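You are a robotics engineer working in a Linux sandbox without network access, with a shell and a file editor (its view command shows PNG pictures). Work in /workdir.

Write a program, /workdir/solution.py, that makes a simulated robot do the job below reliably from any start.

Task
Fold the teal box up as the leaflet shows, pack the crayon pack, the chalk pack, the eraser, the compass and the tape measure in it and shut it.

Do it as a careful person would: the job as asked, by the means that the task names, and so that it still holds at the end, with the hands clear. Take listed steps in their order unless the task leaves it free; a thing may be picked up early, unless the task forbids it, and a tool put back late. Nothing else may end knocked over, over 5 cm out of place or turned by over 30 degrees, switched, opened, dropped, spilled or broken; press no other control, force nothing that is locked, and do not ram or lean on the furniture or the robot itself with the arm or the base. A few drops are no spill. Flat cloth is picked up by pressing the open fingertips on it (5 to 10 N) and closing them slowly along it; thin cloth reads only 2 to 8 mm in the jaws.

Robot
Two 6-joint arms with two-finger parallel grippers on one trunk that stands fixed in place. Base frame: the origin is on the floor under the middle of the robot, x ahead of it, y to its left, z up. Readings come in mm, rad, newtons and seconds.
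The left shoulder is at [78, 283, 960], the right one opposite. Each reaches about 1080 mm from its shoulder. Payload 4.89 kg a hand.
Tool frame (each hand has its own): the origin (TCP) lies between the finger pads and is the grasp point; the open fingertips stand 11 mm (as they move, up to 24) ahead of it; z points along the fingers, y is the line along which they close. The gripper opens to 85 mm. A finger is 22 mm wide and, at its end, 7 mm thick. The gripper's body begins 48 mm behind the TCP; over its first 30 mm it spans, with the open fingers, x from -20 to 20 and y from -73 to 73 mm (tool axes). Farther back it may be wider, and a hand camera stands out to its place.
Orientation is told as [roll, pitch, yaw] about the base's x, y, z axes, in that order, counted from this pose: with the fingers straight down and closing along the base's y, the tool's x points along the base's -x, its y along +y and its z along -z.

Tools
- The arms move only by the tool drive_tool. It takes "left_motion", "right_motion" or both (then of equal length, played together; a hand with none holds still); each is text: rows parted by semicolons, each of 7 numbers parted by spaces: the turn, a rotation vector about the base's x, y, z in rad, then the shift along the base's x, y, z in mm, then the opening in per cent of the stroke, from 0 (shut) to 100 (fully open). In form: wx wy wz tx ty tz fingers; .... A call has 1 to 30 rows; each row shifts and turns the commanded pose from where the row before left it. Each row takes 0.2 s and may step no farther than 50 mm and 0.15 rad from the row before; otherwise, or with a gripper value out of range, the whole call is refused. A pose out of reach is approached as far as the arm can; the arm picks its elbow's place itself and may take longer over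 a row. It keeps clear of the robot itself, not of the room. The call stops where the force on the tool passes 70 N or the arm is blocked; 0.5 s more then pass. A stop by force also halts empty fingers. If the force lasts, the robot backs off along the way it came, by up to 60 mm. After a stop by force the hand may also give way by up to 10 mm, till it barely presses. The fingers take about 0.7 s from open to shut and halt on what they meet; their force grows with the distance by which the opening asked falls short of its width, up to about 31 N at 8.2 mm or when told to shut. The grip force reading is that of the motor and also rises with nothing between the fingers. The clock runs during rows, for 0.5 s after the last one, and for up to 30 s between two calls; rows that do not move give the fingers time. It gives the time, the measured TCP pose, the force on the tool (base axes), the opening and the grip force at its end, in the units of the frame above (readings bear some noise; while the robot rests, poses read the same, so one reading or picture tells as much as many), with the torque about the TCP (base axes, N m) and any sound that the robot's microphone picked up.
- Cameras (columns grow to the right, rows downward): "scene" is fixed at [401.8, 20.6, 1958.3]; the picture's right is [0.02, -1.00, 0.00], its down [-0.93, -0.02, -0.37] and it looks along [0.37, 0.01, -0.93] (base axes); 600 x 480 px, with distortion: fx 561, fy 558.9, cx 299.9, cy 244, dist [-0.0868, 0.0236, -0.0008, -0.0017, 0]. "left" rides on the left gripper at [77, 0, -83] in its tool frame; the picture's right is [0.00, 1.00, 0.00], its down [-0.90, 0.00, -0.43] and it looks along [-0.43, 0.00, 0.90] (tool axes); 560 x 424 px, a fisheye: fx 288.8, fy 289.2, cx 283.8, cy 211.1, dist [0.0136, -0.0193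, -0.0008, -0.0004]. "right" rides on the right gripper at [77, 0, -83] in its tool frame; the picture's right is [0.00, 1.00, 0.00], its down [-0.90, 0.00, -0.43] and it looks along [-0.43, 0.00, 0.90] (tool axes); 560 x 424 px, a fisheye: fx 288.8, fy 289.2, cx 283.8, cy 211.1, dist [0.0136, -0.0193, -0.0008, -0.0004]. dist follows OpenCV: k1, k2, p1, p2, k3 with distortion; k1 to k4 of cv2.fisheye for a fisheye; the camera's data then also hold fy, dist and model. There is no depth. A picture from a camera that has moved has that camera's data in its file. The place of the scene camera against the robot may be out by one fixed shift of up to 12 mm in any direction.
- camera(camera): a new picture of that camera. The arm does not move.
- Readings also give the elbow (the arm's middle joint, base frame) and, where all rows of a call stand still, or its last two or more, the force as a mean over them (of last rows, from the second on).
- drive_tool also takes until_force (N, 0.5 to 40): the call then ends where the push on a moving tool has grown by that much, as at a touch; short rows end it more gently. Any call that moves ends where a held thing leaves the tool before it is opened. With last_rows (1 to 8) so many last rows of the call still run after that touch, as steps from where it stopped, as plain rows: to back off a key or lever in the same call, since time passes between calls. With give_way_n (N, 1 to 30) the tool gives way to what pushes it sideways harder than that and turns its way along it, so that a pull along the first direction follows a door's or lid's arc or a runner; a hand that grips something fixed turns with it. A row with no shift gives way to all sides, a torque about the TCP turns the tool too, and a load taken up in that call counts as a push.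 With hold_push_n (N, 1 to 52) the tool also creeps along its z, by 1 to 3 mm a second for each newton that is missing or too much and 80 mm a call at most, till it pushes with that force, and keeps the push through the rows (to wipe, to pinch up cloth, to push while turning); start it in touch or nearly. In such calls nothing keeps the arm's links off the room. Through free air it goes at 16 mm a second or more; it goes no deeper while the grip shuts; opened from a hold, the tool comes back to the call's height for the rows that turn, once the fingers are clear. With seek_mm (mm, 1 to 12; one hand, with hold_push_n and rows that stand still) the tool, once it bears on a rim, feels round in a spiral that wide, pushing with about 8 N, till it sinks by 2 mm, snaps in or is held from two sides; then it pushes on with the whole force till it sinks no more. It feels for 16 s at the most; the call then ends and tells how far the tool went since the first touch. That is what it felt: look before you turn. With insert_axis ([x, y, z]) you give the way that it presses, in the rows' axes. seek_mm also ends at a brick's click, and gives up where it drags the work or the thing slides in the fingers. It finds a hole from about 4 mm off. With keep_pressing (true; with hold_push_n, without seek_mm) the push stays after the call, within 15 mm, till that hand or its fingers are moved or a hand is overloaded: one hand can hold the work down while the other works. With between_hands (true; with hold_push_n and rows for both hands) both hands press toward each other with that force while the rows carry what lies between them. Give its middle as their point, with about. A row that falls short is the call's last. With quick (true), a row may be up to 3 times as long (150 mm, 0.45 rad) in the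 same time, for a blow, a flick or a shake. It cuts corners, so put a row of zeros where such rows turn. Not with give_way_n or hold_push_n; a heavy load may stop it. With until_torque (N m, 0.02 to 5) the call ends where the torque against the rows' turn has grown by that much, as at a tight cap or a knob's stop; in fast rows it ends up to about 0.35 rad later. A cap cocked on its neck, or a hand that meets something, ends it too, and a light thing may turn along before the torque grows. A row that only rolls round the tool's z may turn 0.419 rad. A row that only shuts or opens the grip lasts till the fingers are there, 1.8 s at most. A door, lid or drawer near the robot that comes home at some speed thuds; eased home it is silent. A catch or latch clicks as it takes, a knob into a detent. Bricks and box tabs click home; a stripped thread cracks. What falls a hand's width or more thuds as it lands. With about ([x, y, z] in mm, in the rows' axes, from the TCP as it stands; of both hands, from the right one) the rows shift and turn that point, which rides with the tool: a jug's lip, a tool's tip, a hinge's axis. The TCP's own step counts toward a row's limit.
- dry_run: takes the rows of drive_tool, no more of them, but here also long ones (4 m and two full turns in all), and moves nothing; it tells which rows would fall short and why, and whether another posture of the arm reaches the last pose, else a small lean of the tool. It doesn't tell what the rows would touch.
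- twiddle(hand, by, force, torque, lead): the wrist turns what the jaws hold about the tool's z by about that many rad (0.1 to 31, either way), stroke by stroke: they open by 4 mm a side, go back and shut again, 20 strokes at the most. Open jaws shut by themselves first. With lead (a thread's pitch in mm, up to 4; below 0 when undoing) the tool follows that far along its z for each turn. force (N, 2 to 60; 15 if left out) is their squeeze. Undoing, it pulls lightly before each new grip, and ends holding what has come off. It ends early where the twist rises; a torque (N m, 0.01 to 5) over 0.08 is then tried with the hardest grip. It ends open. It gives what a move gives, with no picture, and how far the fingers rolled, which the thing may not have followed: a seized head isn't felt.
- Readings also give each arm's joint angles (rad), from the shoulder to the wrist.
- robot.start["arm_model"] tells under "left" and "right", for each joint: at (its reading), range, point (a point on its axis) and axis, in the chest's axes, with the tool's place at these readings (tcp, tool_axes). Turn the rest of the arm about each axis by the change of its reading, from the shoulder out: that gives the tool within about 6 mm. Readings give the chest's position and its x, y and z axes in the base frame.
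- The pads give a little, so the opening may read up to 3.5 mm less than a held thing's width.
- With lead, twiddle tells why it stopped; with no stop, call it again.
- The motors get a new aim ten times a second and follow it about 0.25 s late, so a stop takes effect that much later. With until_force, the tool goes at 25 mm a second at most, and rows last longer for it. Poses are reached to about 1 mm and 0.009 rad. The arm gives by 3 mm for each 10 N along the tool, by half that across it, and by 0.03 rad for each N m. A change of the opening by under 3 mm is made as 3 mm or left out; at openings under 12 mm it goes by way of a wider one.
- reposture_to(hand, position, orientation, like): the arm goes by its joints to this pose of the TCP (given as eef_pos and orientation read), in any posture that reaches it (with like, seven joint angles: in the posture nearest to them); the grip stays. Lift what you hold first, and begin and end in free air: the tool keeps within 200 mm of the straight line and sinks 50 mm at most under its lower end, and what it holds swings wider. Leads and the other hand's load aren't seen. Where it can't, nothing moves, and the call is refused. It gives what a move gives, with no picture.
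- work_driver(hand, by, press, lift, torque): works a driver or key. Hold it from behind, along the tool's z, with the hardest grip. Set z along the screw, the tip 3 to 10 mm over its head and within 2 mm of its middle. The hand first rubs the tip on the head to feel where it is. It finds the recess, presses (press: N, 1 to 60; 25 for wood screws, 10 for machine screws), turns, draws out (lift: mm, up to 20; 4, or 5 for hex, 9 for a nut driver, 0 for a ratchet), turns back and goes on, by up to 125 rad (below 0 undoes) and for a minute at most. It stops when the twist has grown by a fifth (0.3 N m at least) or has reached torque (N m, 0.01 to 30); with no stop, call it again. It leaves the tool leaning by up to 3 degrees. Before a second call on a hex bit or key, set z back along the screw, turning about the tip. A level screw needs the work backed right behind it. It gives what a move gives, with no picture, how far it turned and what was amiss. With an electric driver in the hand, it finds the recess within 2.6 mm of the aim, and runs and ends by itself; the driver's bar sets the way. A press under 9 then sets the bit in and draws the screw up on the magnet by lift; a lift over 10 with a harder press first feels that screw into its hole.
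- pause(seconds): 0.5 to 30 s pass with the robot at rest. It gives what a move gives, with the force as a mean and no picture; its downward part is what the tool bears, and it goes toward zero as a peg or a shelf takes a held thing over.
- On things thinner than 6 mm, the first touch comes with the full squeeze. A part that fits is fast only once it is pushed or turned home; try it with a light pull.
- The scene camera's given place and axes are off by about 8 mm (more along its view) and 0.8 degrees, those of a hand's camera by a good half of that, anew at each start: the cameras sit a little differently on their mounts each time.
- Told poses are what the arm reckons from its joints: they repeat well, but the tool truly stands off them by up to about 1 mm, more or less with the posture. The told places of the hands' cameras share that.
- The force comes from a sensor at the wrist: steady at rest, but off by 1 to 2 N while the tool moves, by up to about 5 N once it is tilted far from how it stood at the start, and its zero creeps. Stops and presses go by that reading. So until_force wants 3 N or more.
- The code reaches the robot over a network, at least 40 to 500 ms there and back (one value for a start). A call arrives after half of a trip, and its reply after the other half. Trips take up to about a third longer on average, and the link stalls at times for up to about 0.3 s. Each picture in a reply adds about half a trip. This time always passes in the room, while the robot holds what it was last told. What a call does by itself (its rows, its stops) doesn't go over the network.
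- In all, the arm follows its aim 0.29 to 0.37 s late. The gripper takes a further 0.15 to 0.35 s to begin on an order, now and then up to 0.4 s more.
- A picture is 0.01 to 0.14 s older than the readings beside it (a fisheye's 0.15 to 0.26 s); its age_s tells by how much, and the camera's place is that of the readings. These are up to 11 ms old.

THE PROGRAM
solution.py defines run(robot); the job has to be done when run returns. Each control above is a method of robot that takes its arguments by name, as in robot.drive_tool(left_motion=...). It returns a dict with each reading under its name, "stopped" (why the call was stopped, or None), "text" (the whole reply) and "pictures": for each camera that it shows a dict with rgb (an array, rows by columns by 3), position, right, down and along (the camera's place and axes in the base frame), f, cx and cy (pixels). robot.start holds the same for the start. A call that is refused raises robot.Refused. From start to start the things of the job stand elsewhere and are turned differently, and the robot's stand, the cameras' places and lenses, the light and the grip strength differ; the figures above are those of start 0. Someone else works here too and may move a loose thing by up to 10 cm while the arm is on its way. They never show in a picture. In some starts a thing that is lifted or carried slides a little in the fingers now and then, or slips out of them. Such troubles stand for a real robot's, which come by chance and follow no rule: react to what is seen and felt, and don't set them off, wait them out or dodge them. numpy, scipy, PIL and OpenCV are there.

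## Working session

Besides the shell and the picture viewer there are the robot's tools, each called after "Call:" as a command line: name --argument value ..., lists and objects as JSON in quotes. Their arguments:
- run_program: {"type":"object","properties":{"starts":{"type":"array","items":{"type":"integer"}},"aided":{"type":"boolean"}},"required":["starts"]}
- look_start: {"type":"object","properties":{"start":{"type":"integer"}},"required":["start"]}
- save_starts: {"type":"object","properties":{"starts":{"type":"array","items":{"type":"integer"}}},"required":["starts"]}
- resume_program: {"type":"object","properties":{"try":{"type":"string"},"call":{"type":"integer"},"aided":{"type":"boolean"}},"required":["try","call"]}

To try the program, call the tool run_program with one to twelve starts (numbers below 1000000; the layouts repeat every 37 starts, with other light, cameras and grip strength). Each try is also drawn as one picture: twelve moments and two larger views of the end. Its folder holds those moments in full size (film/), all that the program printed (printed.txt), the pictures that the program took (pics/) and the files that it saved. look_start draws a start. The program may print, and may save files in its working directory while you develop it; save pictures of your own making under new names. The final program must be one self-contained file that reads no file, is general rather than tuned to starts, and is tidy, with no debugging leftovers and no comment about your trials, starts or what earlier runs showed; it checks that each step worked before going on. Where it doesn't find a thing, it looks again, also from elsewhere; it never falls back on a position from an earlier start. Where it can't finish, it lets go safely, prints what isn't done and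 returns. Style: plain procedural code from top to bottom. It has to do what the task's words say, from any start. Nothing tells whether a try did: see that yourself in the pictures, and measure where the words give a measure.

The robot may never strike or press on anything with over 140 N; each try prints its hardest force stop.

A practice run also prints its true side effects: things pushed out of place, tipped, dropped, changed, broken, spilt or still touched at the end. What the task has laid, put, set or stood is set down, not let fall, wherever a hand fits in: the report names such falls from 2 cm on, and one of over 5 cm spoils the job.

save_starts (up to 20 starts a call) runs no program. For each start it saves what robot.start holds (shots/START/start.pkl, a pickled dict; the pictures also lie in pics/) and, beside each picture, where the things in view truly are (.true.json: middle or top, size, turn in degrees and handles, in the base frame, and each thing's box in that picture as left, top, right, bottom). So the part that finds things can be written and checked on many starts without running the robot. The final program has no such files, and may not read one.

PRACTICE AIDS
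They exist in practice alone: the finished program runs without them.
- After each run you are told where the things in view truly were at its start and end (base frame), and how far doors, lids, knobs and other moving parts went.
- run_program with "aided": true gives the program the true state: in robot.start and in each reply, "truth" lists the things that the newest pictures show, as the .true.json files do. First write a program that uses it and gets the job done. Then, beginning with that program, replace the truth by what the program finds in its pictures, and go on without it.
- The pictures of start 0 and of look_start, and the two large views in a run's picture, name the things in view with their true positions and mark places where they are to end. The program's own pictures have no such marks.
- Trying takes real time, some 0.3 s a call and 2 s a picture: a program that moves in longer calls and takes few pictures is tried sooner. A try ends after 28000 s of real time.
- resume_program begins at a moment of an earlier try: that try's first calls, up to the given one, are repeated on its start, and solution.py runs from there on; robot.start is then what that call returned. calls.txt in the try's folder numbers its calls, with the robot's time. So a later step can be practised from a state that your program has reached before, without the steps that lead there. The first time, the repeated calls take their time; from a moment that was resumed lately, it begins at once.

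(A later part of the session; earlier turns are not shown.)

Call:
run_program --starts '[17,2,5,9]' --aided true

```text
start 17: the program ran to its end; ended at 693 s after 319 calls; force stops 0; side effects: none; picture: runs/060_start17/film.png
truly, at the start (base frame, mm): teal box middle [825.0, -159.0, 741.0], turned 18.0 degrees; crayon pack middle [790.0, 380.0, 749.0], turned -155.0 degrees; teal box inside top [824.0, -158.0, 743.0], turned 18.0 degrees; chalk pack middle [837.0, 260.0, 750.0], turned -77.0 degrees; eraser middle [700.0, -374.0, 748.0], turned 106.0 degrees; compass middle [921.0, -453.0, 748.0], turned 88.0 degrees; tape measure middle [954.0, -344.0, 749.0], turned 161.0 degrees; teal box lid flap middle [735.0, 114.0, 741.0], turned to 0.0 degrees (shut 90.0, open 0.0); teal box left lid wing middle [653.0, -6.0, 741.0], turned to 0.0 degrees (shut 90.0, open 0.0); teal box lid middle [763.0, 27.0, 741.0], turned to 0.0 degrees (shut 90.0, open 0.0); teal box left front ear middle [737.0, -296.0, 741.0], turned to -0.0 degrees (shut 90.0, open 0.0); teal box left side middle [705.0, -198.0, 741.0], turned to 0.0 degrees (shut 90.0, open 0.0); teal box left back ear middle [674.0, -103.0, 741.0], turned to 0.0 degrees (shut 90.0, open 0.0); teal box right lid wing middle [872.0, 66.0, 741.0], turned to 0.0 degrees (shut 90.0, open 0.0); teal box back wall middle [793.0, -64.0, 741.0], turned to -0.0 degrees (shut 90.0, open 0.0)
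truly, at the end (base frame, mm): teal box middle [780.0, -113.0, 741.0], turned 0.0 degrees; crayon pack middle [741.0, -68.0, 752.0], turned -180.0 degrees; teal box inside top [780.0, -111.0, 743.0], turned 0.0 degrees; chalk pack middle [743.0, -121.0, 753.0], turned -1.0 degrees; eraser middle [750.0, -159.0, 751.0], turned -180.0 degrees; compass middle [825.0, -79.0, 751.0], turned 178.0 degrees; tape measure middle [821.0, -144.0, 752.0], turned -109.0 degrees
truly, parts that move: teal box lid flap turns from 90 (shut) to 0 (open) degrees: 0 at the start, 0 to 105.9 on the way, 86.1 at the end; teal box left lid wing turns from 90 (shut) to 0 (open) degrees: 0 at the start, 0 to 161.6 on the way, 95.4 at the end; teal box lid turns from 90 (shut) to 0 (open) degrees: 0 at the start, -0.3 to 93.3 on the way, 93.3 at the end; teal box left front ear turns from 90 (shut) to 0 (open) degrees: -0 at the start, -42.4 to 149.9 on the way, 89.6 at the end; teal box left side turns from 90 (shut) to 0 (open) degrees: 0 at the start, 0 to 150.1 on the way, 90.1 at the end; teal box left back ear turns from 90 (shut) to 0 (open) degrees: 0 at the start, -42.3 to 149.9 on the way, 89.4 at the end; teal box right lid wing turns from 90 (shut) to 0 (open) degrees: 0 at the start, 0 to 164.7 on the way, 97.9 at the end; teal box back wall turns from 90 (shut) to 0 (open) degrees: -0 at the start, -0.9 to 90.5 on the way, 87.4 at the end

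start 2: the program ran to its end; ended at 673 s after 304 calls; force stops 0; side effects: none; picture: runs/060_start2/film.png
truly, at the start (base frame, mm): teal box middle [796.0, -122.0, 741.0], turned -6.0 degrees; crayon pack middle [852.0, 254.0, 749.0], turned 144.0 degrees; teal box inside top [796.0, -120.0, 743.0], turned -6.0 degrees; chalk pack middle [758.0, 390.0, 750.0], turned 110.0 degrees; eraser middle [770.0, -340.0, 748.0], turned -81.0 degrees; compass middle [643.0, -378.0, 748.0], turned -165.0 degrees; tape measure middle [839.0, -396.0, 749.0], turned -157.0 degrees; teal box left front ear middle [660.0, -210.0, 741.0], turned to -0.0 degrees (shut 90.0, open 0.0); teal box left lid wing middle [703.0, 89.0, 741.0], turned to 0.0 degrees (shut 90.0, open 0.0); teal box lid flap middle [828.0, 164.0, 741.0], turned to 0.0 degrees (shut 90.0, open 0.0); teal box left side middle [671.0, -108.0, 741.0], turned to 0.0 degrees (shut 90.0, open 0.0); teal box lid middle [818.0, 73.0, 741.0], turned to 0.0 degrees (shut 90.0, open 0.0); teal box inner wall middle [779.0, -276.0, 741.0], turned to -0.0 degrees (shut 90.0, open 0.0); teal box wall top middle [782.0, -249.0, 741.0], turned to -0.0 degrees (shut 90.0, open 0.0); teal box front wall middle [785.0, -222.0, 741.0], turned to -0.0 degrees (shut 90.0, open 0.0); teal box left back ear middle [682.0, -8.0, 741.0], turned to 0.0 degrees (shut 90.0, open 0.0)
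truly, at the end (base frame, mm): teal box middle [761.0, -80.0, 741.0], turned -1.0 degrees; crayon pack middle [721.0, -36.0, 752.0], turned 179.0 degrees; teal box inside top [761.0, -79.0, 743.0], turned -1.0 degrees; chalk pack middle [723.0, -88.0, 753.0], turned -179.0 degrees; eraser middle [728.0, -124.0, 751.0], turned -1.0 degrees; compass middle [805.0, -43.0, 751.0], turned -76.0 degrees; tape measure middle [804.0, -111.0, 752.0], turned -68.0 degrees
truly, parts that move: teal box left front ear turns from 90 (shut) to 0 (open) degrees: -0 at the start, -39.1 to 153.2 on the way, 89.6 at the end; teal box left lid wing turns from 90 (shut) to 0 (open) degrees: 0 at the start, 0 to 160.1 on the way, 94.2 at the end; teal box lid flap turns from 90 (shut) to 0 (open) degrees: 0 at the start, 0 to 106.6 on the way, 86.5 at the end; teal box left side turns from 90 (shut) to 0 (open) degrees: 0 at the start, 0 to 149.3 on the way, 90.5 at the end; teal box lid turns from 90 (shut) to 0 (open) degrees: 0 at the start, -0.5 to 92.9 on the way, 92.9 at the end; teal box inner wall turns from 90 (shut) to 0 (open) degrees: -0 at the start, -0 to 139.1 on the way, 87.2 at the end; teal box wall top turns from 90 (shut) to 0 (open) degrees: -0 at the start, -0 to 95.1 on the way, 92.1 at the end; teal box front wall turns from 90 (shut) to 0 (open) degrees: -0 at the start, -0.2 to 90.7 on the way, 89.4 at the end

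start 5: the program ran to its end; ended at 676 s after 326 calls; force stops 0; side effects: none; picture: runs/060_start5/film.png
truly, at the start (base frame, mm): teal box middle [760.0, -59.0, 741.0], turned 6.0 degrees; crayon pack middle [838.0, 440.0, 749.0], turned -163.0 degrees; teal box inside top [760.0, -57.0, 743.0], turned 6.0 degrees; chalk pack middle [862.0, 311.0, 750.0], turned 118.0 degrees; eraser middle [732.0, -388.0, 748.0], turned 163.0 degrees; compass middle [852.0, -408.0, 748.0], turned -20.0 degrees; tape measure middle [879.0, -280.0, 749.0], turned 11.0 degrees; teal box left lid wing middle [625.0, 127.0, 741.0], turned to 0.0 degrees (shut 90.0, open 0.0); teal box left back ear middle [625.0, 28.0, 741.0], turned to 0.0 degrees (shut 90.0, open 0.0); teal box lid middle [740.0, 137.0, 741.0], turned to 0.0 degrees (shut 90.0, open 0.0); teal box lid flap middle [730.0, 227.0, 741.0], turned to 0.0 degrees (shut 90.0, open 0.0); teal box back wall middle [750.0, 42.0, 741.0], turned to -0.0 degrees (shut 90.0, open 0.0); teal box left side middle [635.0, -72.0, 741.0], turned to 0.0 degrees (shut 90.0, open 0.0); teal box left front ear middle [646.0, -174.0, 741.0], turned to -0.0 degrees (shut 90.0, open 0.0); teal box inner wall middle [777.0, -213.0, 741.0], turned to -0.0 degrees (shut 90.0, open 0.0); teal box wall top middle [774.0, -186.0, 741.0], turned to -0.0 degrees (shut 90.0, open 0.0)
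truly, at the end (base frame, mm): teal box middle [774.0, -29.0, 741.0], turned -1.0 degrees; crayon pack middle [734.0, 20.0, 752.0], turned -180.0 degrees; teal box inside top [774.0, -28.0, 743.0], turned -1.0 degrees; chalk pack middle [735.0, -38.0, 753.0], turned 179.0 degrees; eraser middle [742.0, -74.0, 751.0], turned 179.0 degrees; compass middle [817.0, 8.0, 751.0], turned 78.0 degrees; tape measure middle [816.0, -55.0, 752.0], turned 85.0 degrees
truly, parts that move: teal box left lid wing turns from 90 (shut) to 0 (open) degrees: 0 at the start, 0 to 158.1 on the way, 93.1 at the end; teal box left back ear turns from 90 (shut) to 0 (open) degrees: 0 at the start, -31.1 to 149.7 on the way, 89.4 at the end; teal box lid turns from 90 (shut) to 0 (open) degrees: 0 at the start, -0.3 to 92.7 on the way, 92.7 at the end; teal box lid flap turns from 90 (shut) to 0 (open) degrees: 0 at the start, 0 to 105.3 on the way, 86.9 at the end; teal box back wall turns from 90 (shut) to 0 (open) degrees: -0 at the start, -0.9 to 90.5 on the way, 87.4 at the end; teal box left side turns from 90 (shut) to 0 (open) degrees: 0 at the start, 0 to 147.4 on the way, 89.2 at the end; teal box left front ear turns from 90 (shut) to 0 (open) degrees: -0 at the start, -31.1 to 151.5 on the way, 89.6 at the end; teal box inner wall turns from 90 (shut) to 0 (open) degrees: -0 at the start, -0 to 135.2 on the way, 92 at the end

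start 9: the program ran to its end; ended at 679 s after 302 calls; force stops 0; side effects: none; picture: runs/060_start9/film.png
truly, at the start (base frame, mm): teal box middle [775.0, 50.0, 741.0], turned 7.0 degrees; crayon pack middle [844.0, 478.0, 749.0], turned 97.0 degrees; teal box inside top [774.0, 52.0, 743.0], turned 7.0 degrees; chalk pack middle [715.0, 429.0, 750.0], turned -63.0 degrees; eraser middle [847.0, -332.0, 748.0], turned -65.0 degrees; compass middle [732.0, -241.0, 748.0], turned -33.0 degrees; tape measure middle [841.0, -244.0, 749.0], turned 135.0 degrees; teal box left lid wing middle [636.0, 234.0, 741.0], turned to 0.0 degrees (shut 90.0, open 0.0); teal box left front ear middle [662.0, -67.0, 741.0], turned to -0.0 degrees (shut 90.0, open 0.0); teal box left back ear middle [638.0, 134.0, 741.0], turned to 0.0 degrees (shut 90.0, open 0.0); teal box lid flap middle [740.0, 335.0, 741.0], turned to 0.0 degrees (shut 90.0, open 0.0); teal box lid middle [751.0, 245.0, 741.0], turned to 0.0 degrees (shut 90.0, open 0.0); teal box inner wall middle [793.0, -104.0, 741.0], turned to -0.0 degrees (shut 90.0, open 0.0); teal box wall top middle [790.0, -77.0, 741.0], turned to -0.0 degrees (shut 90.0, open 0.0); teal box front wall middle [787.0, -50.0, 741.0], turned to -0.0 degrees (shut 90.0, open 0.0); teal box back wall middle [762.0, 150.0, 741.0], turned to -0.0 degrees (shut 90.0, open 0.0)
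truly, at the end (base frame, mm): teal box middle [783.0, 10.0, 741.0], turned -1.0 degrees; crayon pack middle [823.0, 59.0, 752.0], turned 179.0 degrees; teal box inside top [783.0, 12.0, 743.0], turned -1.0 degrees; chalk pack middle [817.0, 0.0, 753.0], turned -2.0 degrees; eraser middle [813.0, -38.0, 751.0], turned -1.0 degrees; compass middle [740.0, 45.0, 751.0], turned 41.0 degrees; tape measure middle [738.0, -19.0, 752.0], turned -151.0 degrees
truly, parts that move: teal box left lid wing turns from 90 (shut) to 0 (open) degrees: 0 at the start, 0 to 159.8 on the way, 94.2 at the end; teal box left front ear turns from 90 (shut) to 0 (open) degrees: -0 at the start, -37.5 to 151.3 on the way, 89.6 at the end; teal box left back ear turns from 90 (shut) to 0 (open) degrees: 0 at the start, -37.5 to 149.5 on the way, 89.4 at the end; teal box lid flap turns from 90 (shut) to 0 (open) degrees: 0 at the start, 0 to 105.6 on the way, 86.4 at the end; teal box lid turns from 90 (shut) to 0 (open) degrees: 0 at the start, -0.3 to 93 on the way, 93 at the end; teal box inner wall turns from 90 (shut) to 0 (open) degrees: -0 at the start, -0 to 137.7 on the way, 87.1 at the end; teal box wall top turns from 90 (shut) to 0 (open) degrees: -0 at the start, -0 to 94.9 on the way, 92.2 at the end; teal box front wall turns from 90 (shut) to 0 (open) degrees: -0 at the start, -0.2 to 90.6 on the way, 89.4 at the end
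```

```bash
cd /workdir; for s in 17 2 5 9; do echo == $s; grep -E "^(LOOK|FIND|STAGE|END|PRINT|  !!)" runs/060_start$s/log.txt | sed -e 's/Fs=[0-9/]* Ns=[0-9/]* Ffe=[0-9/]* Nfe=[0-9/]* Fbe=[0-9/]* Nbe=[0-9/]*/../' | cut -c1-150 | grep -v "fold:"; done | head -230
```

```text
== 17
STAGE 0 call 0 0s finding the box and sliding it into reach
LOOK 24 56s square_up:633 (771,-117,0.1) d(-1.5,1.7,-0.1)
STAGE 1 call 24 56s folding the sides and ears
LOOK 28 63s pin:647 (771,-117,0.1) d(-0.6,2.0,-0.1)
LOOK 61 164s fold_ears:744 (776,-118,0.4) d(-1.2,1.7,-0.4) Fs=82 Ns=83 Ffe=86 Nfe=86 Fbe=-17 Nbe=-22
LOOK 68 180s pin:647 (773,-117,0.4) d(-0.8,2.0,-0.4) Fs=81 Ns=83 Ffe=87 Nfe=87/86 Fbe=-18 Nbe=-22
LOOK 76 207s fold_ears:744 (773,-117,0.4) d(-0.4,2.1,-0.4) ..
LOOK 83 223s pin:647 (774,-117,0.3) d(-1.0,2.5,-0.3) ..
STAGE 2 call 83 223s rolling the front wall over
LOOK 87 234s true_sides:778 (774,-118,0.3) d(-1.4,1.6,-0.3) ..
LOOK 107 279s crease_front:795 (775,-116,0.2) d(-0.1,1.7,-0.2) .. fw=15/24 in=78
LOOK 162 360s fold_front:859 (777,-120,0.6) d(-0.7,2.2,-0.6) .. fw=91/89 top=92 in=88
STAGE 3 call 162 360s folding the lid's wings and flap
LOOK 166 368s pin:647 (777,-120,0.5) d(-1.4,2.2,-0.5) .. fw=89 top=92 in=88
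STAGE 4 call 207 487s folding the back wall
LOOK 213 495s pin:647 (779,-121,0.2) d(-1.4,1.7,-0.2) .. Fw=97 Nw=98 flap=44 fw=89 top=92 in=88
LOOK 221 512s fold_back_wall:905 (781,-120,0.2) d(0.1,1.7,-0.2) .. Fw=97 Nw=98 flap=46 fw=89 top=92 in=88 bw=28/26 lid=-3
STAGE 5 call 223 517s packing
FIND 226 523s find_thing:1238 tape measure (958,-346,0) s0.64 a(32, 32) err(-3.6,1.9,-19) z9 
FIND 228 525s find_thing:1238 tape measure (958,-345,0) s0.63 a(32, 32) err(-4.1,1.5,-19) z9 
LOOK 239 546s pack_all:1069 (781,-120,0.2) d(-0.1,1.7,-0.2) .. Fw=98 Nw=98 flap=45 fw=89 top=92 in=88 bw=28 lid=-3
FIND 239 546s find_thing:1238 tape measure (824,-150,3) s0.71 a(32, 32) err(-3.3,-0.7,71) z12 
FIND 241 549s find_thing:1238 compass (922,-453,0) s0.91 a(20, 20) err(-0.8,-0.0,88) z8 
FIND 243 551s find_thing:1238 compass (923,-453,0) s0.91 a(18, 18) err(-1.5,-0.4,88) z8 
LOOK 254 571s pack_all:1069 (781,-119,0.2) d(-0.1,1.3,-0.2) .. Fw=98 Nw=98 flap=44/46 fw=88 top=92 in=88 bw=28 lid=-3
FIND 254 571s find_thing:1238 compass (826,-87,3) s0.91 a(18, 18) err(-1.2,0.2,-2) z11 
FIND 257 576s find_thing:1238 crayon pack (790,379,0) s0.86 a(32, 32) err(-0.3,1.0,-0) z9 
FIND 259 578s find_thing:1238 crayon pack (791,379,0) s0.82 a(32, 32) err(-0.7,0.8,0) z9 
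LOOK 270 599s pack_all:1069 (781,-119,-0.0) d(0.4,1.4,0.0) .. Fw=98 Nw=97 flap=43 fw=88 top=92 in=88 bw=28 lid=-4
FIND 270 599s find_thing:1238 crayon pack (742,-80,3) s0.90 a(29, 29) err(-0.7,1.6,0) z12 
FIND 272 602s find_thing:1238 chalk pack (838,259,0) s0.89 a(28, 28) err(-1.0,0.7,1) z10 
FIND 274 606s find_thing:1238 chalk pack (838,259,0) s0.88 a(27, 28) err(-1.4,1.1,0) z10 
LOOK 285 625s pack_all:1069 (781,-119,-0.1) d(0.3,1.0,0.1) .. Fw=97 Nw=97 flap=43 fw=88 top=92 in=88 bw=28 lid=-4
FIND 285 625s find_thing:1238 chalk pack (745,-131,3) s0.92 a(28, 28) err(-1.5,2.2,1) z13 
FIND 288 630s find_thing:1238 eraser (701,-375,0) s0.91 a(20, 20) err(-0.7,0.5,-1) z8 
FIND 290 632s find_thing:1238 eraser (701,-375,0) s0.92 a(20, 20) err(-0.6,0.7,-0) z8 
LOOK 301 652s pack_all:1069 (781,-119,0.1) d(0.2,1.4,-0.1) .. Fw=98 Nw=97 flap=43/46 fw=89 top=92 in=88 bw=28 lid=-4
FIND 301 652s find_thing:1238 eraser (752,-167,3) s0.90 a(20, 20) err(-2.1,0.9,0) z11 
STAGE 6 call 301 652s shutting the lid
LOOK 305 659s shut_lid:1096 (781,-111,0.2) d(-0.9,1.9,-0.2) .. Fw=97 Nw=97 flap=45 fw=89 top=92 in=88 bw=27 lid=-4
LOOK 318 689s shut_lid:1118 (781,-112,0.1) d(-0.6,0.7,-0.1) .. Fw=91 Nw=91/95 flap=86 fw=90 top=92/90 in=88/89 bw=88 lid=93
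END call 318 689s Ns=90 Ffe=90 Nfe=90 Nw=95 flap=86 fw=89 top=90 in=89 lid=93
== 2
STAGE 0 call 0 0s finding the box and sliding it into reach
LOOK 24 56s square_up:633 (751,-80,0.2) d(0.4,1.0,-0.2)
STAGE 1 call 24 56s folding the sides and ears
LOOK 28 64s pin:647 (751,-80,0.1) d(1.0,1.1,-0.1)
LOOK 61 166s fold_ears:744 (755,-80,0.2) d(0.8,0.4,-0.2) Fs=84 Ns=83 Ffe=86 Nfe=87 Fbe=-23 Nbe=-19
LOOK 68 184s pin:647 (753,-80,0.3) d(0.7,0.6,-0.3) Fs=83 Ns=83 Ffe=88/86 Nfe=88 Fbe=-24 Nbe=-19
LOOK 76 210s fold_ears:744 (754,-80,0.4) d(0.9,0.5,-0.4) ..
LOOK 83 227s pin:647 (754,-80,0.2) d(0.9,1.0,-0.2) ..
STAGE 2 call 83 227s rolling the front wall over
LOOK 87 239s true_sides:778 (754,-80,0.2) d(0.6,0.8,-0.2) ..
LOOK 107 285s crease_front:795 (756,-78,-0.0) d(1.5,0.5,0.0) .. fw=14/23 in=81
LOOK 151 355s fold_front:859 (758,-80,0.2) d(1.4,0.6,-0.2) .. fw=91/89 top=92 in=88
STAGE 3 call 151 355s folding the lid's wings and flap
LOOK 155 362s pin:647 (758,-79,0.2) d(0.6,0.4,-0.2) .. fw=90 top=92 in=88
STAGE 4 call 192 462s folding the back wall
LOOK 198 471s pin:647 (760,-80,-0.3) d(0.8,0.5,0.3) .. Fw=93 Nw=97 flap=43 fw=90 top=92 in=88
LOOK 206 489s fold_back_wall:905 (761,-80,-0.4) d(1.2,0.6,0.4) .. Fw=93 Nw=97 flap=43 fw=90 top=92 in=88 bw=26 lid=-2
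STAGE 5 call 208 493s packing
FIND 211 499s find_thing:1238 tape measure (841,-395,0) s0.64 a(32, 32) err(-1.9,-0.5,23) z9 
FIND 213 502s find_thing:1238 tape measure (842,-395,0) s0.61 a(30, 32) err(-2.5,-1.0,23) z9 
LOOK 224 522s pack_all:1069 (761,-80,-0.5) d(1.3,0.5,-0.5) .. Fw=93 Nw=97/95 flap=42/44 fw=89 top=92 in=88 bw=26 lid=-2
FIND 224 522s find_thing:1238 tape measure (805,-109,3) s0.68 a(32, 32) err(0.2,-1.8,-68) z12 
FIND 226 525s find_thing:1238 compass (642,-377,0) s0.92 a(20, 20) err(1.2,-0.6,15) z8 
FIND 228 528s find_thing:1238 compass (643,-377,0) s0.93 a(18, 18) err(0.3,-1.1,15) z8 
LOOK 239 549s pack_all:1069 (761,-79,-0.5) d(1.2,0.3,-0.5) .. Fw=93 Nw=97/95 flap=42/44 fw=89 top=92 in=88 bw=26 lid=-2
FIND 239 549s find_thing:1238 compass (805,-44,3) s0.92 a(18, 18) err(0.3,-0.5,-76) z11 
FIND 242 554s find_thing:1238 crayon pack (851,254,0) s0.85 a(32, 32) err(1.0,-0.5,-0) z9 
FIND 244 557s find_thing:1238 crayon pack (852,254,0) s0.63 a(31, 32) err(-0.2,0.2,-1) z9 
LOOK 255 577s pack_all:1069 (759,-77,-0.8) d(1.2,0.1,-0.2) .. Fw=93 Nw=97 flap=41 fw=88 top=92 in=88 bw=26 lid=-3
FIND 255 577s find_thing:1238 crayon pack (718,-35,3) s0.91 a(27, 28) err(2.2,-0.7,0) z12 
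FIND 257 581s find_thing:1238 chalk pack (757,391,0) s0.93 a(28, 28) err(0.7,-0.7,0) z10 
FIND 259 584s find_thing:1238 chalk pack (757,389,0) s0.93 a(28, 28) err(1.1,1.2,-0) z10 
LOOK 270 604s pack_all:1069 (758,-77,-0.9) d(1.6,0.3,-0.1) .. Fw=94 Nw=96 flap=41 fw=87/89 top=94 in=90/87 bw=26 lid=-3
FIND 270 604s find_thing:1238 chalk pack (722,-88,3) s0.93 a(23, 23) err(-0.0,0.9,-0) z13 
FIND 273 610s find_thing:1238 eraser (769,-339,0) s0.90 a(20, 20) err(0.9,-1.3,-0) z8 
FIND 275 612s find_thing:1238 eraser (770,-340,0) s0.92 a(20, 20) err(0.4,-0.4,-1) z8 
LOOK 286 632s pack_all:1069 (758,-77,-0.8) d(1.6,0.5,-0.2) .. Fw=93 Nw=97/95 flap=41/44 fw=89 top=94/92 in=90/87 bw=26 lid=-3
FIND 286 632s find_thing:1238 eraser (727,-122,3) s0.88 a(20, 20) err(-0.1,0.5,-1) z11 
STAGE 6 call 286 632s shutting the lid
LOOK 290 639s shut_lid:1096 (759,-78,-0.8) d(1.0,0.7,-0.2) .. Fw=93 Nw=97 flap=43 fw=89 top=94/92 in=90/87 bw=26 lid=-3
LOOK 303 670s shut_lid:1118 (760,-77,-0.6) d(1.5,-2.1,-0.4) .. Fw=91 Nw=91/94 flap=86 fw=88 top=94/92 in=90/87 bw=88 lid=94
END call 303 670s Ns=90 Ffe=90 Nfe=90 Nw=94 flap=86 fw=89 top=92 in=87 lid=93
== 5
STAGE 0 call 0 0s finding the box and sliding it into reach
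LOOK 24 54s square_up:633 (760,-36,0.1) d(0.9,1.9,-0.1)
STAGE 1 call 24 54s folding the sides and ears
LOOK 28 61s pin:647 (761,-36,0.0) d(0.4,2.1,-0.0)
LOOK 61 161s fold_ears:744 (765,-36,0.3) d(0.7,1.9,-0.3) Fs=82 Ns=82 Ffe=86 Nfe=87 Fbe=-15 Nbe=-14
LOOK 68 178s pin:647 (763,-35,0.3) d(0.8,2.0,-0.3) Fs=81 Ns=81 Ffe=86 Nfe=87 Fbe=-15 Nbe=-15
LOOK 76 204s fold_ears:744 (764,-35,0.3) d(-0.0,1.9,-0.3) ..
LOOK 83 221s pin:647 (764,-35,0.2) d(0.7,1.4,-0.2) ..
STAGE 2 call 83 221s rolling the front wall over
LOOK 87 232s true_sides:778 (765,-35,0.2) d(0.3,1.3,-0.2) ..
LOOK 108 277s crease_front:795 (766,-33,-0.1) d(1.3,1.6,0.1) .. fw=15/23 in=77
LOOK 151 337s fold_front:859 (768,-34,-0.2) d(1.1,1.3,0.2) .. fw=90 top=92/89 in=88/90
STAGE 3 call 151 337s folding the lid's wings and flap
LOOK 155 345s pin:647 (768,-34,-0.2) d(0.8,1.4,0.2) .. fw=90 top=92 in=88
STAGE 4 call 192 440s folding the back wall
LOOK 198 448s pin:647 (771,-36,-0.6) d(1.3,1.9,-0.4) .. Fw=93 Nw=96 flap=43 fw=90 top=92/89 in=88/90
LOOK 206 466s fold_back_wall:905 (773,-35,-0.5) d(1.3,1.7,0.5) .. Fw=94 Nw=95 flap=43 fw=89 top=92/89 in=88/90 bw=26 lid=-1
STAGE 5 call 208 470s packing
FIND 211 476s find_thing:1238 tape measure (878,-281,0) s0.64 a(28, 28) err(1.4,1.3,11) z9 
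FIND 213 478s find_thing:1238 tape measure (877,-281,0) s0.60 a(32, 32) err(1.9,0.6,11) z9 
LOOK 224 498s pack_all:1069 (772,-34,-0.5) d(1.7,1.2,0.5) .. Fw=95 Nw=95 flap=42/45 fw=89 top=92/89 in=88/90 bw=27 lid=-1
FIND 224 498s find_thing:1238 tape measure (816,-64,3) s0.67 a(32, 32) err(-0.2,3.6,86) z12 
FIND 226 501s find_thing:1238 compass (851,-408,0) s0.91 a(21, 21) err(1.4,0.1,-20) z8 
FIND 228 504s find_thing:1238 compass (851,-407,0) s0.90 a(18, 18) err(1.0,-0.8,-20) z8 
LOOK 235 516s pack_all:1069 (772,-34,-0.6) d(1.9,1.2,0.6) .. Fw=94 Nw=95 flap=41/45 fw=89 top=92/89 in=88/90 bw=27 lid=-2
FIND 235 516s find_thing:1238 compass None None ([841.0, -283.0, 748.0], 0)
FIND 237 518s find_thing:1238 compass (840,-284,0) s0.92 a(20, 20) err(1.4,0.5,8) z8 
FIND 239 520s find_thing:1238 compass (840,-283,0) s0.90 a(19, 19) err(1.4,0.0,8) z8 
LOOK 246 531s pack_all:1069 (772,-34,-0.6) d(1.9,0.9,0.6) .. Fw=95 Nw=95 flap=41/45 fw=89 top=92/89 in=88/90 bw=27 lid=-2
FIND 246 531s find_thing:1238 compass None None ([840.0, -289.0, 748.0], 0)
FIND 248 534s find_thing:1238 compass (839,-290,0) s0.93 a(20, 20) err(1.1,0.9,3) z8 
FIND 250 536s find_thing:1238 compass (839,-289,0) s0.91 a(19, 19) err(1.5,0.5,3) z8 
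LOOK 261 555s pack_all:1069 (772,-34,-0.6) d(1.8,1.3,0.6) .. Fw=94 Nw=95 flap=41/45 fw=89 top=92/89 in=88/90 bw=27 lid=-2
FIND 261 555s find_thing:1238 compass (816,2,3) s0.91 a(18, 18) err(0.4,1.2,78) z11 
FIND 264 560s find_thing:1238 crayon pack (837,440,0) s0.88 a(32, 32) err(0.6,0.5,0) z9 
FIND 266 562s find_thing:1238 crayon pack (837,439,0) s0.85 a(32, 32) err(1.0,0.6,0) z9 
LOOK 277 582s pack_all:1069 (773,-34,-0.6) d(1.1,1.0,0.6) .. Fw=94 Nw=95 flap=42 fw=89 top=92/89 in=88/90 bw=27 lid=-3
FIND 277 582s find_thing:1238 crayon pack (733,8,3) s0.88 a(27, 28) err(0.9,0.8,0) z12 
FIND 279 585s find_thing:1238 chalk pack (861,311,0) s0.91 a(28, 28) err(0.6,-0.4,-0) z10 
FIND 281 588s find_thing:1238 chalk pack (862,310,0) s0.88 a(25, 28) err(0.3,1.2,-2) z10 
LOOK 292 608s pack_all:1069 (773,-34,-0.6) d(0.8,0.8,0.6) .. Fw=94 Nw=95 flap=41 fw=89 top=92/89 in=87/90 bw=28 lid=-3
FIND 292 608s find_thing:1238 chalk pack (736,-46,3) s0.94 a(28, 28) err(-1.4,1.7,1) z13 
FIND 295 613s find_thing:1238 eraser (731,-388,0) s0.91 a(20, 20) err(0.7,-0.1,0) z8 
FIND 297 616s find_thing:1238 eraser (731,-387,0) s0.93 a(20, 20) err(1.1,-0.6,0) z8 
LOOK 308 636s pack_all:1069 (773,-34,-0.6) d(1.5,1.4,0.6) .. Fw=95 Nw=95 flap=41/45 fw=89 top=92/89 in=87/90 bw=28 lid=-3
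FIND 308 636s find_thing:1238 eraser (743,-81,3) s0.88 a(20, 20) err(-0.0,1.1,-0) z11 
STAGE 6 call 308 636s shutting the lid
LOOK 312 643s shut_lid:1096 (773,-27,-0.7) d(1.3,1.9,-0.3) .. Fw=95 Nw=95 flap=42 fw=89 top=92/88 in=87/91 bw=28 lid=-3
LOOK 325 672s shut_lid:1118 (772,-28,-1.0) d(1.6,0.3,0.0) .. Fw=91 Nw=91/93 flap=86 fw=89 top=92/87 in=87/92 bw=88 lid=94
END call 325 672s Ns=89 Ffe=90 Nfe=90 Nw=93 flap=87 fw=89 top=87 in=92 lid=93
== 9
STAGE 0 call 0 0s finding the box and sliding it into reach
LOOK 24 56s square_up:633 (770,10,-0.2) d(0.3,0.7,0.2)
STAGE 1 call 24 56s folding the sides and ears
LOOK 28 63s pin:647 (770,11,-0.1) d(0.1,0.3,0.1)
LOOK 61 165s fold_ears:744 (775,11,-0.4) d(-0.1,1.0,0.4) Fs=82 Ns=83 Ffe=-15 Nfe=-19 Fbe=85 Nbe=83/86
LOOK 68 182s pin:647 (775,11,-0.6) d(-0.7,1.3,-0.4) Fs=82 Ns=83 Ffe=-15 Nfe=-19 Fbe=84 Nbe=83/86
LOOK 76 209s fold_ears:744 (775,11,-0.7) d(-0.2,1.4,-0.3) ..
STAGE 2 call 76 209s rolling the front wall over
LOOK 80 224s true_sides:778 (775,11,-0.8) d(-0.5,1.3,-0.2) ..
LOOK 100 269s crease_front:795 (777,13,-0.8) d(0.3,0.6,-0.2) .. fw=14/24 in=79
LOOK 142 332s fold_front:859 (778,12,-0.6) d(0.6,1.1,-0.4) .. fw=90 top=92 in=88/86
STAGE 3 call 142 332s folding the lid's wings and flap
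LOOK 146 340s pin:647 (779,12,-0.5) d(-0.2,0.9,-0.5) .. fw=90 top=92 in=88
STAGE 4 call 190 463s folding the back wall
LOOK 196 472s pin:647 (781,11,-0.9) d(0.3,1.2,-0.1) .. Fw=97 Nw=97 flap=42 fw=90 top=92 in=88
LOOK 204 490s fold_back_wall:905 (782,11,-0.8) d(0.3,1.5,-0.2) .. Fw=97 Nw=96 flap=42 fw=90 top=92 in=88 bw=25 lid=-1
STAGE 5 call 206 494s packing
FIND 209 500s find_thing:1238 tape measure (844,-246,0) s0.66 a(32, 32) err(-2.5,2.0,-45) z9 
FIND 211 503s find_thing:1238 tape measure (843,-245,0) s0.61 a(29, 32) err(-2.1,0.8,-45) z9 
LOOK 222 522s pack_all:1069 (782,12,-0.8) d(0.4,0.5,-0.2) .. Fw=97 Nw=97/95 flap=40/44 fw=89 top=92 in=88 bw=26 lid=-2
FIND 222 522s find_thing:1238 tape measure (739,-18,3) s0.64 a(32, 32) err(-2.2,-1.1,29) z12 
FIND 224 525s find_thing:1238 compass (732,-241,0) s0.92 a(20, 20) err(0.1,-0.2,-33) z8 
FIND 226 528s find_thing:1238 compass (732,-241,0) s0.91 a(19, 19) err(-0.3,-0.4,-33) z8 
LOOK 237 549s pack_all:1069 (782,12,-0.8) d(0.3,0.2,-0.2) .. Fw=97 Nw=97/95 flap=40/44 fw=89 top=92 in=88 bw=26 lid=-2
FIND 237 549s find_thing:1238 compass (738,45,3) s0.88 a(21, 21) err(1.2,0.3,42) z11 
FIND 240 554s find_thing:1238 crayon pack (845,478,0) s0.91 a(32, 32) err(-1.1,0.3,-1) z9 
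FIND 242 557s find_thing:1238 crayon pack (845,477,0) s0.77 a(29, 32) err(-0.9,0.9,-0) z9 
LOOK 253 578s pack_all:1069 (781,12,-1.0) d(0.6,0.4,0.0) .. Fw=97 Nw=96 flap=39 fw=89 top=92 in=88 bw=25 lid=-1
FIND 253 578s find_thing:1238 crayon pack (827,52,3) s0.85 a(15, 23) err(-5.6,1.2,1) z12 
FIND 255 582s find_thing:1238 chalk pack (715,430,0) s0.88 a(28, 28) err(-0.3,-1.2,0) z10 
FIND 257 586s find_thing:1238 chalk pack (716,428,0) s0.89 a(28, 28) err(-0.6,0.7,0) z10 
LOOK 268 606s pack_all:1069 (782,12,-1.0) d(0.3,0.3,0.0) .. Fw=98 Nw=96 flap=39 fw=89 top=92 in=88 bw=25 lid=-2
FIND 268 606s find_thing:1238 chalk pack (820,-2,3) s0.88 a(18, 18) err(-5.4,1.7,-0) z13 
FIND 271 612s find_thing:1238 eraser (847,-332,0) s0.89 a(20, 20) err(-0.1,-0.5,-0) z8 
FIND 273 614s find_thing:1238 eraser (847,-332,0) s0.91 a(20, 20) err(0.0,-0.2,0) z8 
LOOK 284 634s pack_all:1069 (781,11,-0.9) d(0.8,0.7,-0.1) .. Fw=98 Nw=96 flap=38/44 fw=89 top=92 in=88 bw=26 lid=-2
FIND 284 634s find_thing:1238 eraser (815,-37,3) s0.87 a(20, 20) err(-2.7,0.4,-1) z11 
STAGE 6 call 284 634s shutting the lid
LOOK 288 642s shut_lid:1096 (782,11,-0.9) d(-0.2,0.6,-0.1) .. Fw=97 Nw=96 flap=42 fw=89 top=92 in=88 bw=25 lid=-1
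LOOK 301 673s shut_lid:1118 (783,13,-0.9) d(-0.4,-1.5,-0.1) .. Fw=91 Nw=91/94 flap=86 fw=89 top=92 in=88 bw=88 lid=93
END call 301 673s Ns=90 Ffe=90 Nfe=90 Nw=94 flap=86 fw=89 top=92 in=87 lid=93
```

```bash
cd /workdir; dev/h 060 5 "STAGE 5" 1 140 190 | sed -e 's/ \(Fs\|Ns\|Ffe\|Nfe\|Fbe\|Nbe\|Fw\|Nw\|flap\|fw\|top\|in\|bw\|lid\)=[-0-9/]*//g'
```

```text
STAGE 5 call 208 470s packing
 m209 474s aside:451 l[-60 364 224 ] F[0 0.1 -0] 
 m210 476s spot:977 r[109 -257 194] F[0 -1 -0] 
FIND 211 476s find_thing:1238 tape measure (878,-281,0) s0.64 a(28, 28) err(1.4,1.3,11) z9 
 m212 478s pick:1012 r[107 -245 91 ] F[0 -1 0. ] o64 
FIND 213 478s find_thing:1238 tape measure (877,-281,0) s0.60 a(32, 32) err(1.9,0.6,11) z9 
 m214 480s pick:1021 r[106 -244 50] F[-0 -0 0. ] o64 
 m215 482s pick:1022 r[106 -244 21] F[0 -0 -0] o64 
 m216 484s pick:1023 r[106 -244 21] F[0 -0 -0] o50 
 m217 488s set_down:1039 r[42 -28 91] F[0 -0 -0] o50 
 m219 489s set_down:1044 r[42 -28 56] F[0 -0 -0] o50 
 m220 492s set_down:1046 r[43 -28 24] F[0 -0 -0] o50: UF
 m221 493s set_down:1051 r[43 -28 24] F[0 -0 -0] o56 
 m222 494s set_down:1054 r[42 -28 84] F[-0 -0 -1] o56 
 m223 498s pack_all:1069 r[-17 -4 239] F[0 -1 -0] 
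LOOK 224 498s pack_all:1069 (772,-34,-0.5) /86
FIND 224 498s find_thing:1238 tape measure (816,-64,3) s0.67 a(32, 32) err(-0.2,3.6,86) z12 
 m225 501s spot:977 r[80 -374 194] F[0 -0 -0] 
FIND 226 501s find_thing:1238 compass (851,-408,0) s0.91 a(21, 21) err(1.4,0.1,-20) z8 
 m227 504s pick:1012 r[80 -373 92] F[0 -1 0.1] o62 
FIND 228 504s find_thing:1238 compass (851,-407,0) s0.90 a(18, 18) err(1.0,-0.8,-20) z8 
 m229 505s pick:1021 r[80 -372 52] F[0 -2 -0] o62 
 m230 507s pick:1022 r[81 -372 22] F[-0 -0 -0] o62 
 m231 509s pick:1023 r[81 -372 22] F[0 0. -0] o47 
 m232 512s set_down:1039 r[63 -191 93] F[-0 -1 -1] o11: the held thing left the tool
 m233 513s set_down:1054 r[63 -190 152] F[-0 -1 -1] 
 m234 516s pack_all:1069 r[-17 -4 239] F[-0 -1 -0] 
LOOK 235 516s pack_all:1069 (772,-34,-0.6) /86
FIND 235 516s find_thing:1238 compass None None ([841.0, -283.0, 748.0], 0)
 m236 518s spot:977 r[64 -190 194] F[-0 -0 -0] 
FIND 237 518s find_thing:1238 compass (840,-284,0) s0.92 a(20, 20) err(1.4,0.5,8) z8 
 m238 520s pick:1012 r[70 -248 91] F[-0 -1 0.2] o62 
FIND 239 520s find_thing:1238 compass (840,-283,0) s0.90 a(19, 19) err(1.4,0.0,8) z8 
 m240 522s pick:1021 r[69 -248 51] F[0 -1 -0] o62 
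 m241 524s pick:1022 r[70 -247 22] F[0 -0 -0] o62 
 m242 526s pick:1023 r[70 -247 22] F[-0 -1 0.1] o47 
 m243 528s set_down:1039 r[65 -198 92] F[-0 -1 -0] o19: the held thing left the tool
 m244 529s set_down:1054 r[65 -197 152] F[0 -1 -1] 
 m245 531s pack_all:1069 r[-17 -4 239] F[-0 -1 1.1] 
LOOK 246 531s pack_all:1069 (772,-34,-0.6) /86
FIND 246 531s find_thing:1238 compass None None ([840.0, -289.0, 748.0], 0)
 m247 534s spot:977 r[65 -198 194] F[0 -0 -0] 
FIND 248 534s find_thing:1238 compass (839,-290,0) s0.93 a(20, 20) err(1.1,0.9,3) z8 
 m249 536s pick:1012 r[69 -255 91] F[-0 -1 -0] o62 
FIND 250 536s find_thing:1238 compass (839,-289,0) s0.91 a(19, 19) err(1.5,0.5,3) z8 
 m251 537s pick:1021 r[68 -254 52] F[0 -1 -0] o62 
 m252 539s pick:1022 r[68 -254 21] F[0 -1 -0] o62 
 m253 541s pick:1023 r[68 -254 21] F[-0 -0 0. ] o47 
 m254 545s set_down:1039 r[43 34 91] F[-0 -1 -0] o47 
 m256 547s set_down:1044 r[44 34 57] F[0 -1 -0] o47.2 
 m257 549s set_down:1046 r[44 34 24] F[0 -0 0.7] o47.2: UF
 m258 550s set_down:1051 r[43 34 24] F[0 -1 -0] o54.0 
 m259 552s set_down:1054 r[44 34 84] F[0 -0 -0] o54 
 m260 555s pack_all:1069 r[-17 -3 238] F[0 -0 -0] 
LOOK 261 555s pack_all:1069 (772,-34,-0.6)
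FIND 261 555s find_thing:1238 compass (816,2,3) s0.91 a(18, 18) err(0.4,1.2,78) z11 
 m262 558s aside:451 r[-60 -264 223] F[0 -0 -0] 
 m263 560s spot:977 l[62 475 194] F[-0 1.2 -0] 
FIND 264 560s find_thing:1238 crayon pack (837,440,0) s0.88 a(32, 32) err(0.6,0.5,0) z9 
 m265 562s pick:1012 l[75 479 92] F[0 0.9 0] o59 
FIND 266 562s find_thing:1238 crayon pack (837,439,0) s0.85 a(32, 32) err(1.0,0.6,0) z9 
 m267 564s pick:1021 l[75 478 52] F[0 1.3 0] o59 
 m268 566s pick:1022 l[75 479 22] F[0 0.5 0] o59 
 m269 568s pick:1023 l[75 479 22] F[-0 0.6 1] o46 
 m270 573s set_down:1039 l[-24 40 91] F[0 1.2 0] o46.0 
 m272 575s set_down:1044 l[-23 41 57] F[0 0.1 -0] o46.0 
 m273 577s set_down:1046 l[-24 41 25] F[-0 0.9 0] o46.0: UF
 m274 579s set_down:1051 l[-24 41 25] F[-0 1.1 0] o52.0 
 m275 580s set_down:1054 l[-24 41 85] F[-0 0.1 0] o52.0 
 m276 582s pack_all:1069 l[-17 4.4 239 ] F[-0 0.4 -0] 
LOOK 277 582s pack_all:1069 (773,-34,-0.6)
FIND 277 582s find_thing:1238 crayon pack (733,8,3) s0.88 a(27, 28) err(0.9,0.8,0) z12 
 m278 585s spot:977 l[88 344 194 ] F[0 0.8 -0] 
FIND 279 585s find_thing:1238 chalk pack (861,311,0) s0.91 a(28, 28) err(0.6,-0.4,-0) z10 
 m280 588s pick:1012 l[84 346 93] F[1 0.5 -0] o50.5 
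FIND 281 588s find_thing:1238 chalk pack (862,310,0) s0.88 a(25, 28) err(0.3,1.2,-2) z10 
 m282 590s pick:1021 l[84 344 54] F[0 0.8 -0] o50.5 
 m283 592s pick:1022 l[84 344 23] F[0 0.4 0] o50.5 
 m284 594s pick:1023 l[84 344 24 ] F[0 0.3 0] o36.0 
 m285 599s set_down:1039 l[-38 -11 91] F[-0 1.5 0] o36.0 
 m287 600s set_down:1044 l[-37 -11 59] F[0 1.2 -0] o36.0 
 m288 603s set_down:1046 l[-37 -11 27] F[0 0.6 0 ] o36.0: UF
 m289 604s set_down:1051 l[-37 -11 27] F[0 0.5 -0] o42.0 
 m290 605s set_down:1054 l[-38 -11 87] F[0 1. 0 ] o42.0 
 m291 608s pack_all:1069 l[-17 3.9 239 ] F[0 0.4 -1] 
LOOK 292 608s pack_all:1069 (773,-34,-0.6)
FIND 292 608s find_thing:1238 chalk pack (736,-46,3) s0.94 a(28, 28) err(-1.4,1.7,1) z13 
 m293 611s aside:451 l[-60 364 223] F[0 -0 -0] 
 m294 613s spot:977 r[-40 -356 194 ] F[0 -1 -0] 
FIND 295 613s find_thing:1238 eraser (731,-388,0) s0.91 a(20, 20) err(0.7,-0.1,0) z8 
 m296 616s pick:1012 r[-37 -354 90] F[0 -1 -0] o70 
FIND 297 616s find_thing:1238 eraser (731,-387,0) s0.93 a(20, 20) err(1.1,-0.6,0) z8 
 m298 618s pick:1021 r[-38 -353 49] F[0 -1 -0] o70 
 m299 620s pick:1022 r[-38 -353 19] F[0 -0 -0] o70 
 m300 621s pick:1023 r[-38 -353 20] F[0 -1 -0] o53 
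 m301 625s set_down:1039 r[-29 -46 92] F[-0 -1 -0] o53.5 
 m303 627s set_down:1044 r[-29 -46 56 ] F[0 -1 0.1] o53.5 
 m304 630s set_down:1046 r[-29 -46 23] F[-0 -1 0.5] o53.5: UF
 m305 631s set_down:1051 r[-29 -46 23] F[-0 -1 0.4] o62.5 
 m306 632s set_down:1054 r[-29 -46 82] F[0 -0 -0] o62.5 
 m307 636s pack_all:1069 r[-16 -5 239 ] F[-0 -1 0.3] 
LOOK 308 636s pack_all:1069 (773,-34,-0.6) /86
FIND 308 636s find_thing:1238 eraser (743,-81,3) s0.88 a(20, 20) err(-0.0,1.1,-0) z11 
STAGE 6 call 308 636s shutting the lid
 m309 638s hold:439 r[0 -89 77 ] F[0 -0 0.1] 
 m310 640s press:430 r[1 -92 65] F[-2 -3 15] 
 m311 643s shut_lid:1096 l[-17 123 238] F[0 0.6 -0] 
LOOK 312 643s shut_lid:1096 (773,-27,-0.7) /86
 m313 647s shut_lid:1099 l[-0 256 67] F[0 4.6 1] 
 m314 650s shut_lid:1100 l[-0 13 135] F[0 -0 1.3] 
 m315 653s shut_lid:1102 l[-0 57 76] F[-0 0.8 -0] o85 
 m316 654s shut_lid:1103 r[0 -167 95] F[0 -0 0. ] 
 m317 656s shut_lid:1105 r[0 -75 183] F[0 -0 0.3] 
 m318 661s shut_lid:1108 r[0 -79 73] F[0 -5 -2] l[0 42 65] F[-2 4.7 5] o86 
 m319 663s shut_lid:1111 r[-0 -62 106] F[0 -0 0.8] 
 m320 665s shut_lid:1113 r[-0 -64 73] F[-0 0.6 2] 
 m321 667s shut_lid:1114 l[-0 108 152] F[-0 -0 -1] o85 
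 m322 668s shut_lid:1115 r[0 -124 182] F[-0 -0 0.8] 
 m323 671s aside:451 l[-61 363 223] F[0 0.3 -0] 
 m324 672s shut_lid:1118 r[-16 -63 239] F[0 -1 0.9] 
LOOK 325 672s shut_lid:1118 (772,-28,-1.0)
END call 325 672s
 m326 676s park:456 l[-381 440 258] F[-0 1. 0] r[-364 -397 259] F[0 -1 0.] 
```

```bash
cd /workdir; ls runs/060_start5; sed -n 228,246p runs/060_start5/calls.txt | cut -c1-330; ls runs/060_start5/pics/*.png | wc -l
```

```text
calls.txt
film
film.png
fit_024.pkl
fit_028.pkl
fit_035.pkl
fit_040.pkl
fit_048.pkl
fit_053.pkl
fit_061.pkl
fit_068.pkl
fit_076.pkl
fit_083.pkl
fit_087.pkl
fit_096.pkl
fit_102.pkl
fit_108.pkl
fit_151.pkl
fit_155.pkl
fit_162.pkl
fit_167.pkl
fit_175.pkl
fit_180.pkl
fit_187.pkl
fit_192.pkl
fit_198.pkl
fit_206.pkl
fit_211t.pkl
fit_213t.pkl
fit_218.pkl
fit_224.pkl
fit_224t.pkl
fit_226t.pkl
fit_228t.pkl
fit_235.pkl
fit_235t.pkl
fit_237t.pkl
fit_239t.pkl
fit_246.pkl
fit_246t.pkl
fit_248t.pkl
fit_250t.pkl
fit_255.pkl
fit_261.pkl
fit_261t.pkl
fit_264t.pkl
fit_266t.pkl
fit_271.pkl
fit_277.pkl
fit_277t.pkl
fit_279t.pkl
fit_281t.pkl
fit_286.pkl
fit_292.pkl
fit_292t.pkl
fit_295t.pkl
fit_297t.pkl
fit_302.pkl
fit_308.pkl
fit_308t.pkl
fit_312.pkl
fit_325.pkl
log.txt
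look102.pkl
look108.pkl
look151.pkl
look155.pkl
look162.pkl
look167.pkl
look175.pkl
look180.pkl
look187.pkl
look192.pkl
look198.pkl
look206.pkl
look224.pkl
look235.pkl
look24.pkl
look246.pkl
look261.pkl
look277.pkl
look28.pkl
look292.pkl
look308.pkl
look312.pkl
look325.pkl
look35.pkl
look40.pkl
look48.pkl
look53.pkl
look61.pkl
look68.pkl
look76.pkl
look83.pkl
look87.pkl
look96.pkl
pics
printed.txt
solution.py
stage0.pkl
stage1.pkl
stage2.pkl
stage3.pkl
stage4.pkl
stage5.pkl
stage6.pkl
228 503.6 s camera
229 505.0 s drive_tool
230 506.9 s drive_tool
231 509.4 s drive_tool
232 511.9 s drive_tool
233 513.0 s drive_tool
234 515.5 s drive_tool
235 515.6 s camera
236 518.1 s drive_tool
237 518.2 s camera
238 520.3 s drive_tool
239 520.3 s camera
240 521.7 s drive_tool
241 523.6 s drive_tool
242 526.0 s drive_tool
243 527.6 s drive_tool
244 528.7 s drive_tool
245 531.0 s drive_tool
246 531.0 s camera
64
```

```bash
cd /workdir; for d in runs/05[4-9]* runs/060*; do echo $d $(stat -c %y $d/solution.py $d/film.png | cut -c12-19) $(ls -tr $d/*.pkl | head -1 | xargs stat -c %y | cut -c12-19) $(ls -tr $d/*.pkl | tail -1 | xargs stat -c %y | cut -c12-19) $(tail -1 $d/calls.txt); done; cat runs/060_start5/printed.txt; free -g; ps aux --sort=-%cpu | head -5
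```

```text
runs/054_start20 11:33:57 00:00:00 11:34:40 11:35:24 197 446.8 s camera
runs/055_start31 11:43:38 00:00:00 11:55:31 11:57:14 156 395.0 s camera
runs/056_start1 12:02:34 00:00:00 12:02:35 12:12:47 91 252.3 s camera
runs/056_start17 12:02:34 00:00:00 12:02:35 12:13:04 93 250.2 s camera
runs/056_start20 12:02:30 00:00:00 12:02:31 12:12:59 93 251.8 s camera
runs/056_start31 12:02:34 00:00:00 12:02:35 12:13:39 92 263.2 s camera
runs/057_start1 12:17:32 00:00:00 12:17:33 12:40:34 239 561.3 s drive_tool
runs/057_start17 12:17:31 00:00:00 12:17:33 12:31:35 138 338.5 s camera
runs/057_start31 12:17:31 00:00:00 12:17:33 12:39:25 209 526.7 s drive_tool
runs/058_start31 12:47:06 00:00:00 13:11:13 13:11:13 212 533.6 s camera
runs/059_start31 13:13:26 00:00:00 13:13:47 13:21:32 305 719.5 s drive_tool
runs/060_start17 13:25:17 00:00:00 13:25:18 14:01:49 319 693.4 s drive_tool
runs/060_start2 13:25:18 00:00:00 13:25:19 14:00:38 304 673.2 s drive_tool
runs/060_start5 13:25:16 00:00:00 13:25:17 14:00:53 326 676.5 s drive_tool
runs/060_start9 13:25:18 00:00:00 13:25:19 14:00:32 302 678.6 s drive_tool
               total        used        free      shared  buff/cache   available
Mem:               3           0           3           0           0           3
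Swap:              0           0           0
USER       PID %CPU %MEM    VSZ   RSS TTY      STAT START   TIME COMMAND
agent     8067  3.1  0.0   5788  3064 ?        S    14:04   0:00 bash /dev/fd/3
root      7854  0.4  0.0      0     0 ?        I    13:51   0:03 [kdamond.0]
root         1  0.2  0.3  65896 13580 ?        S<Ll 05:09   1:13 /process_api --firecracker-init --addr 0.0.0.0:2024 --max-ws-buffer-size 32768 --block-local-connections --log-vsock-port 5002 --control-vsock-port 5001 --listen-vsock-port 2024 --tcp-readiness-only --auth-required
```

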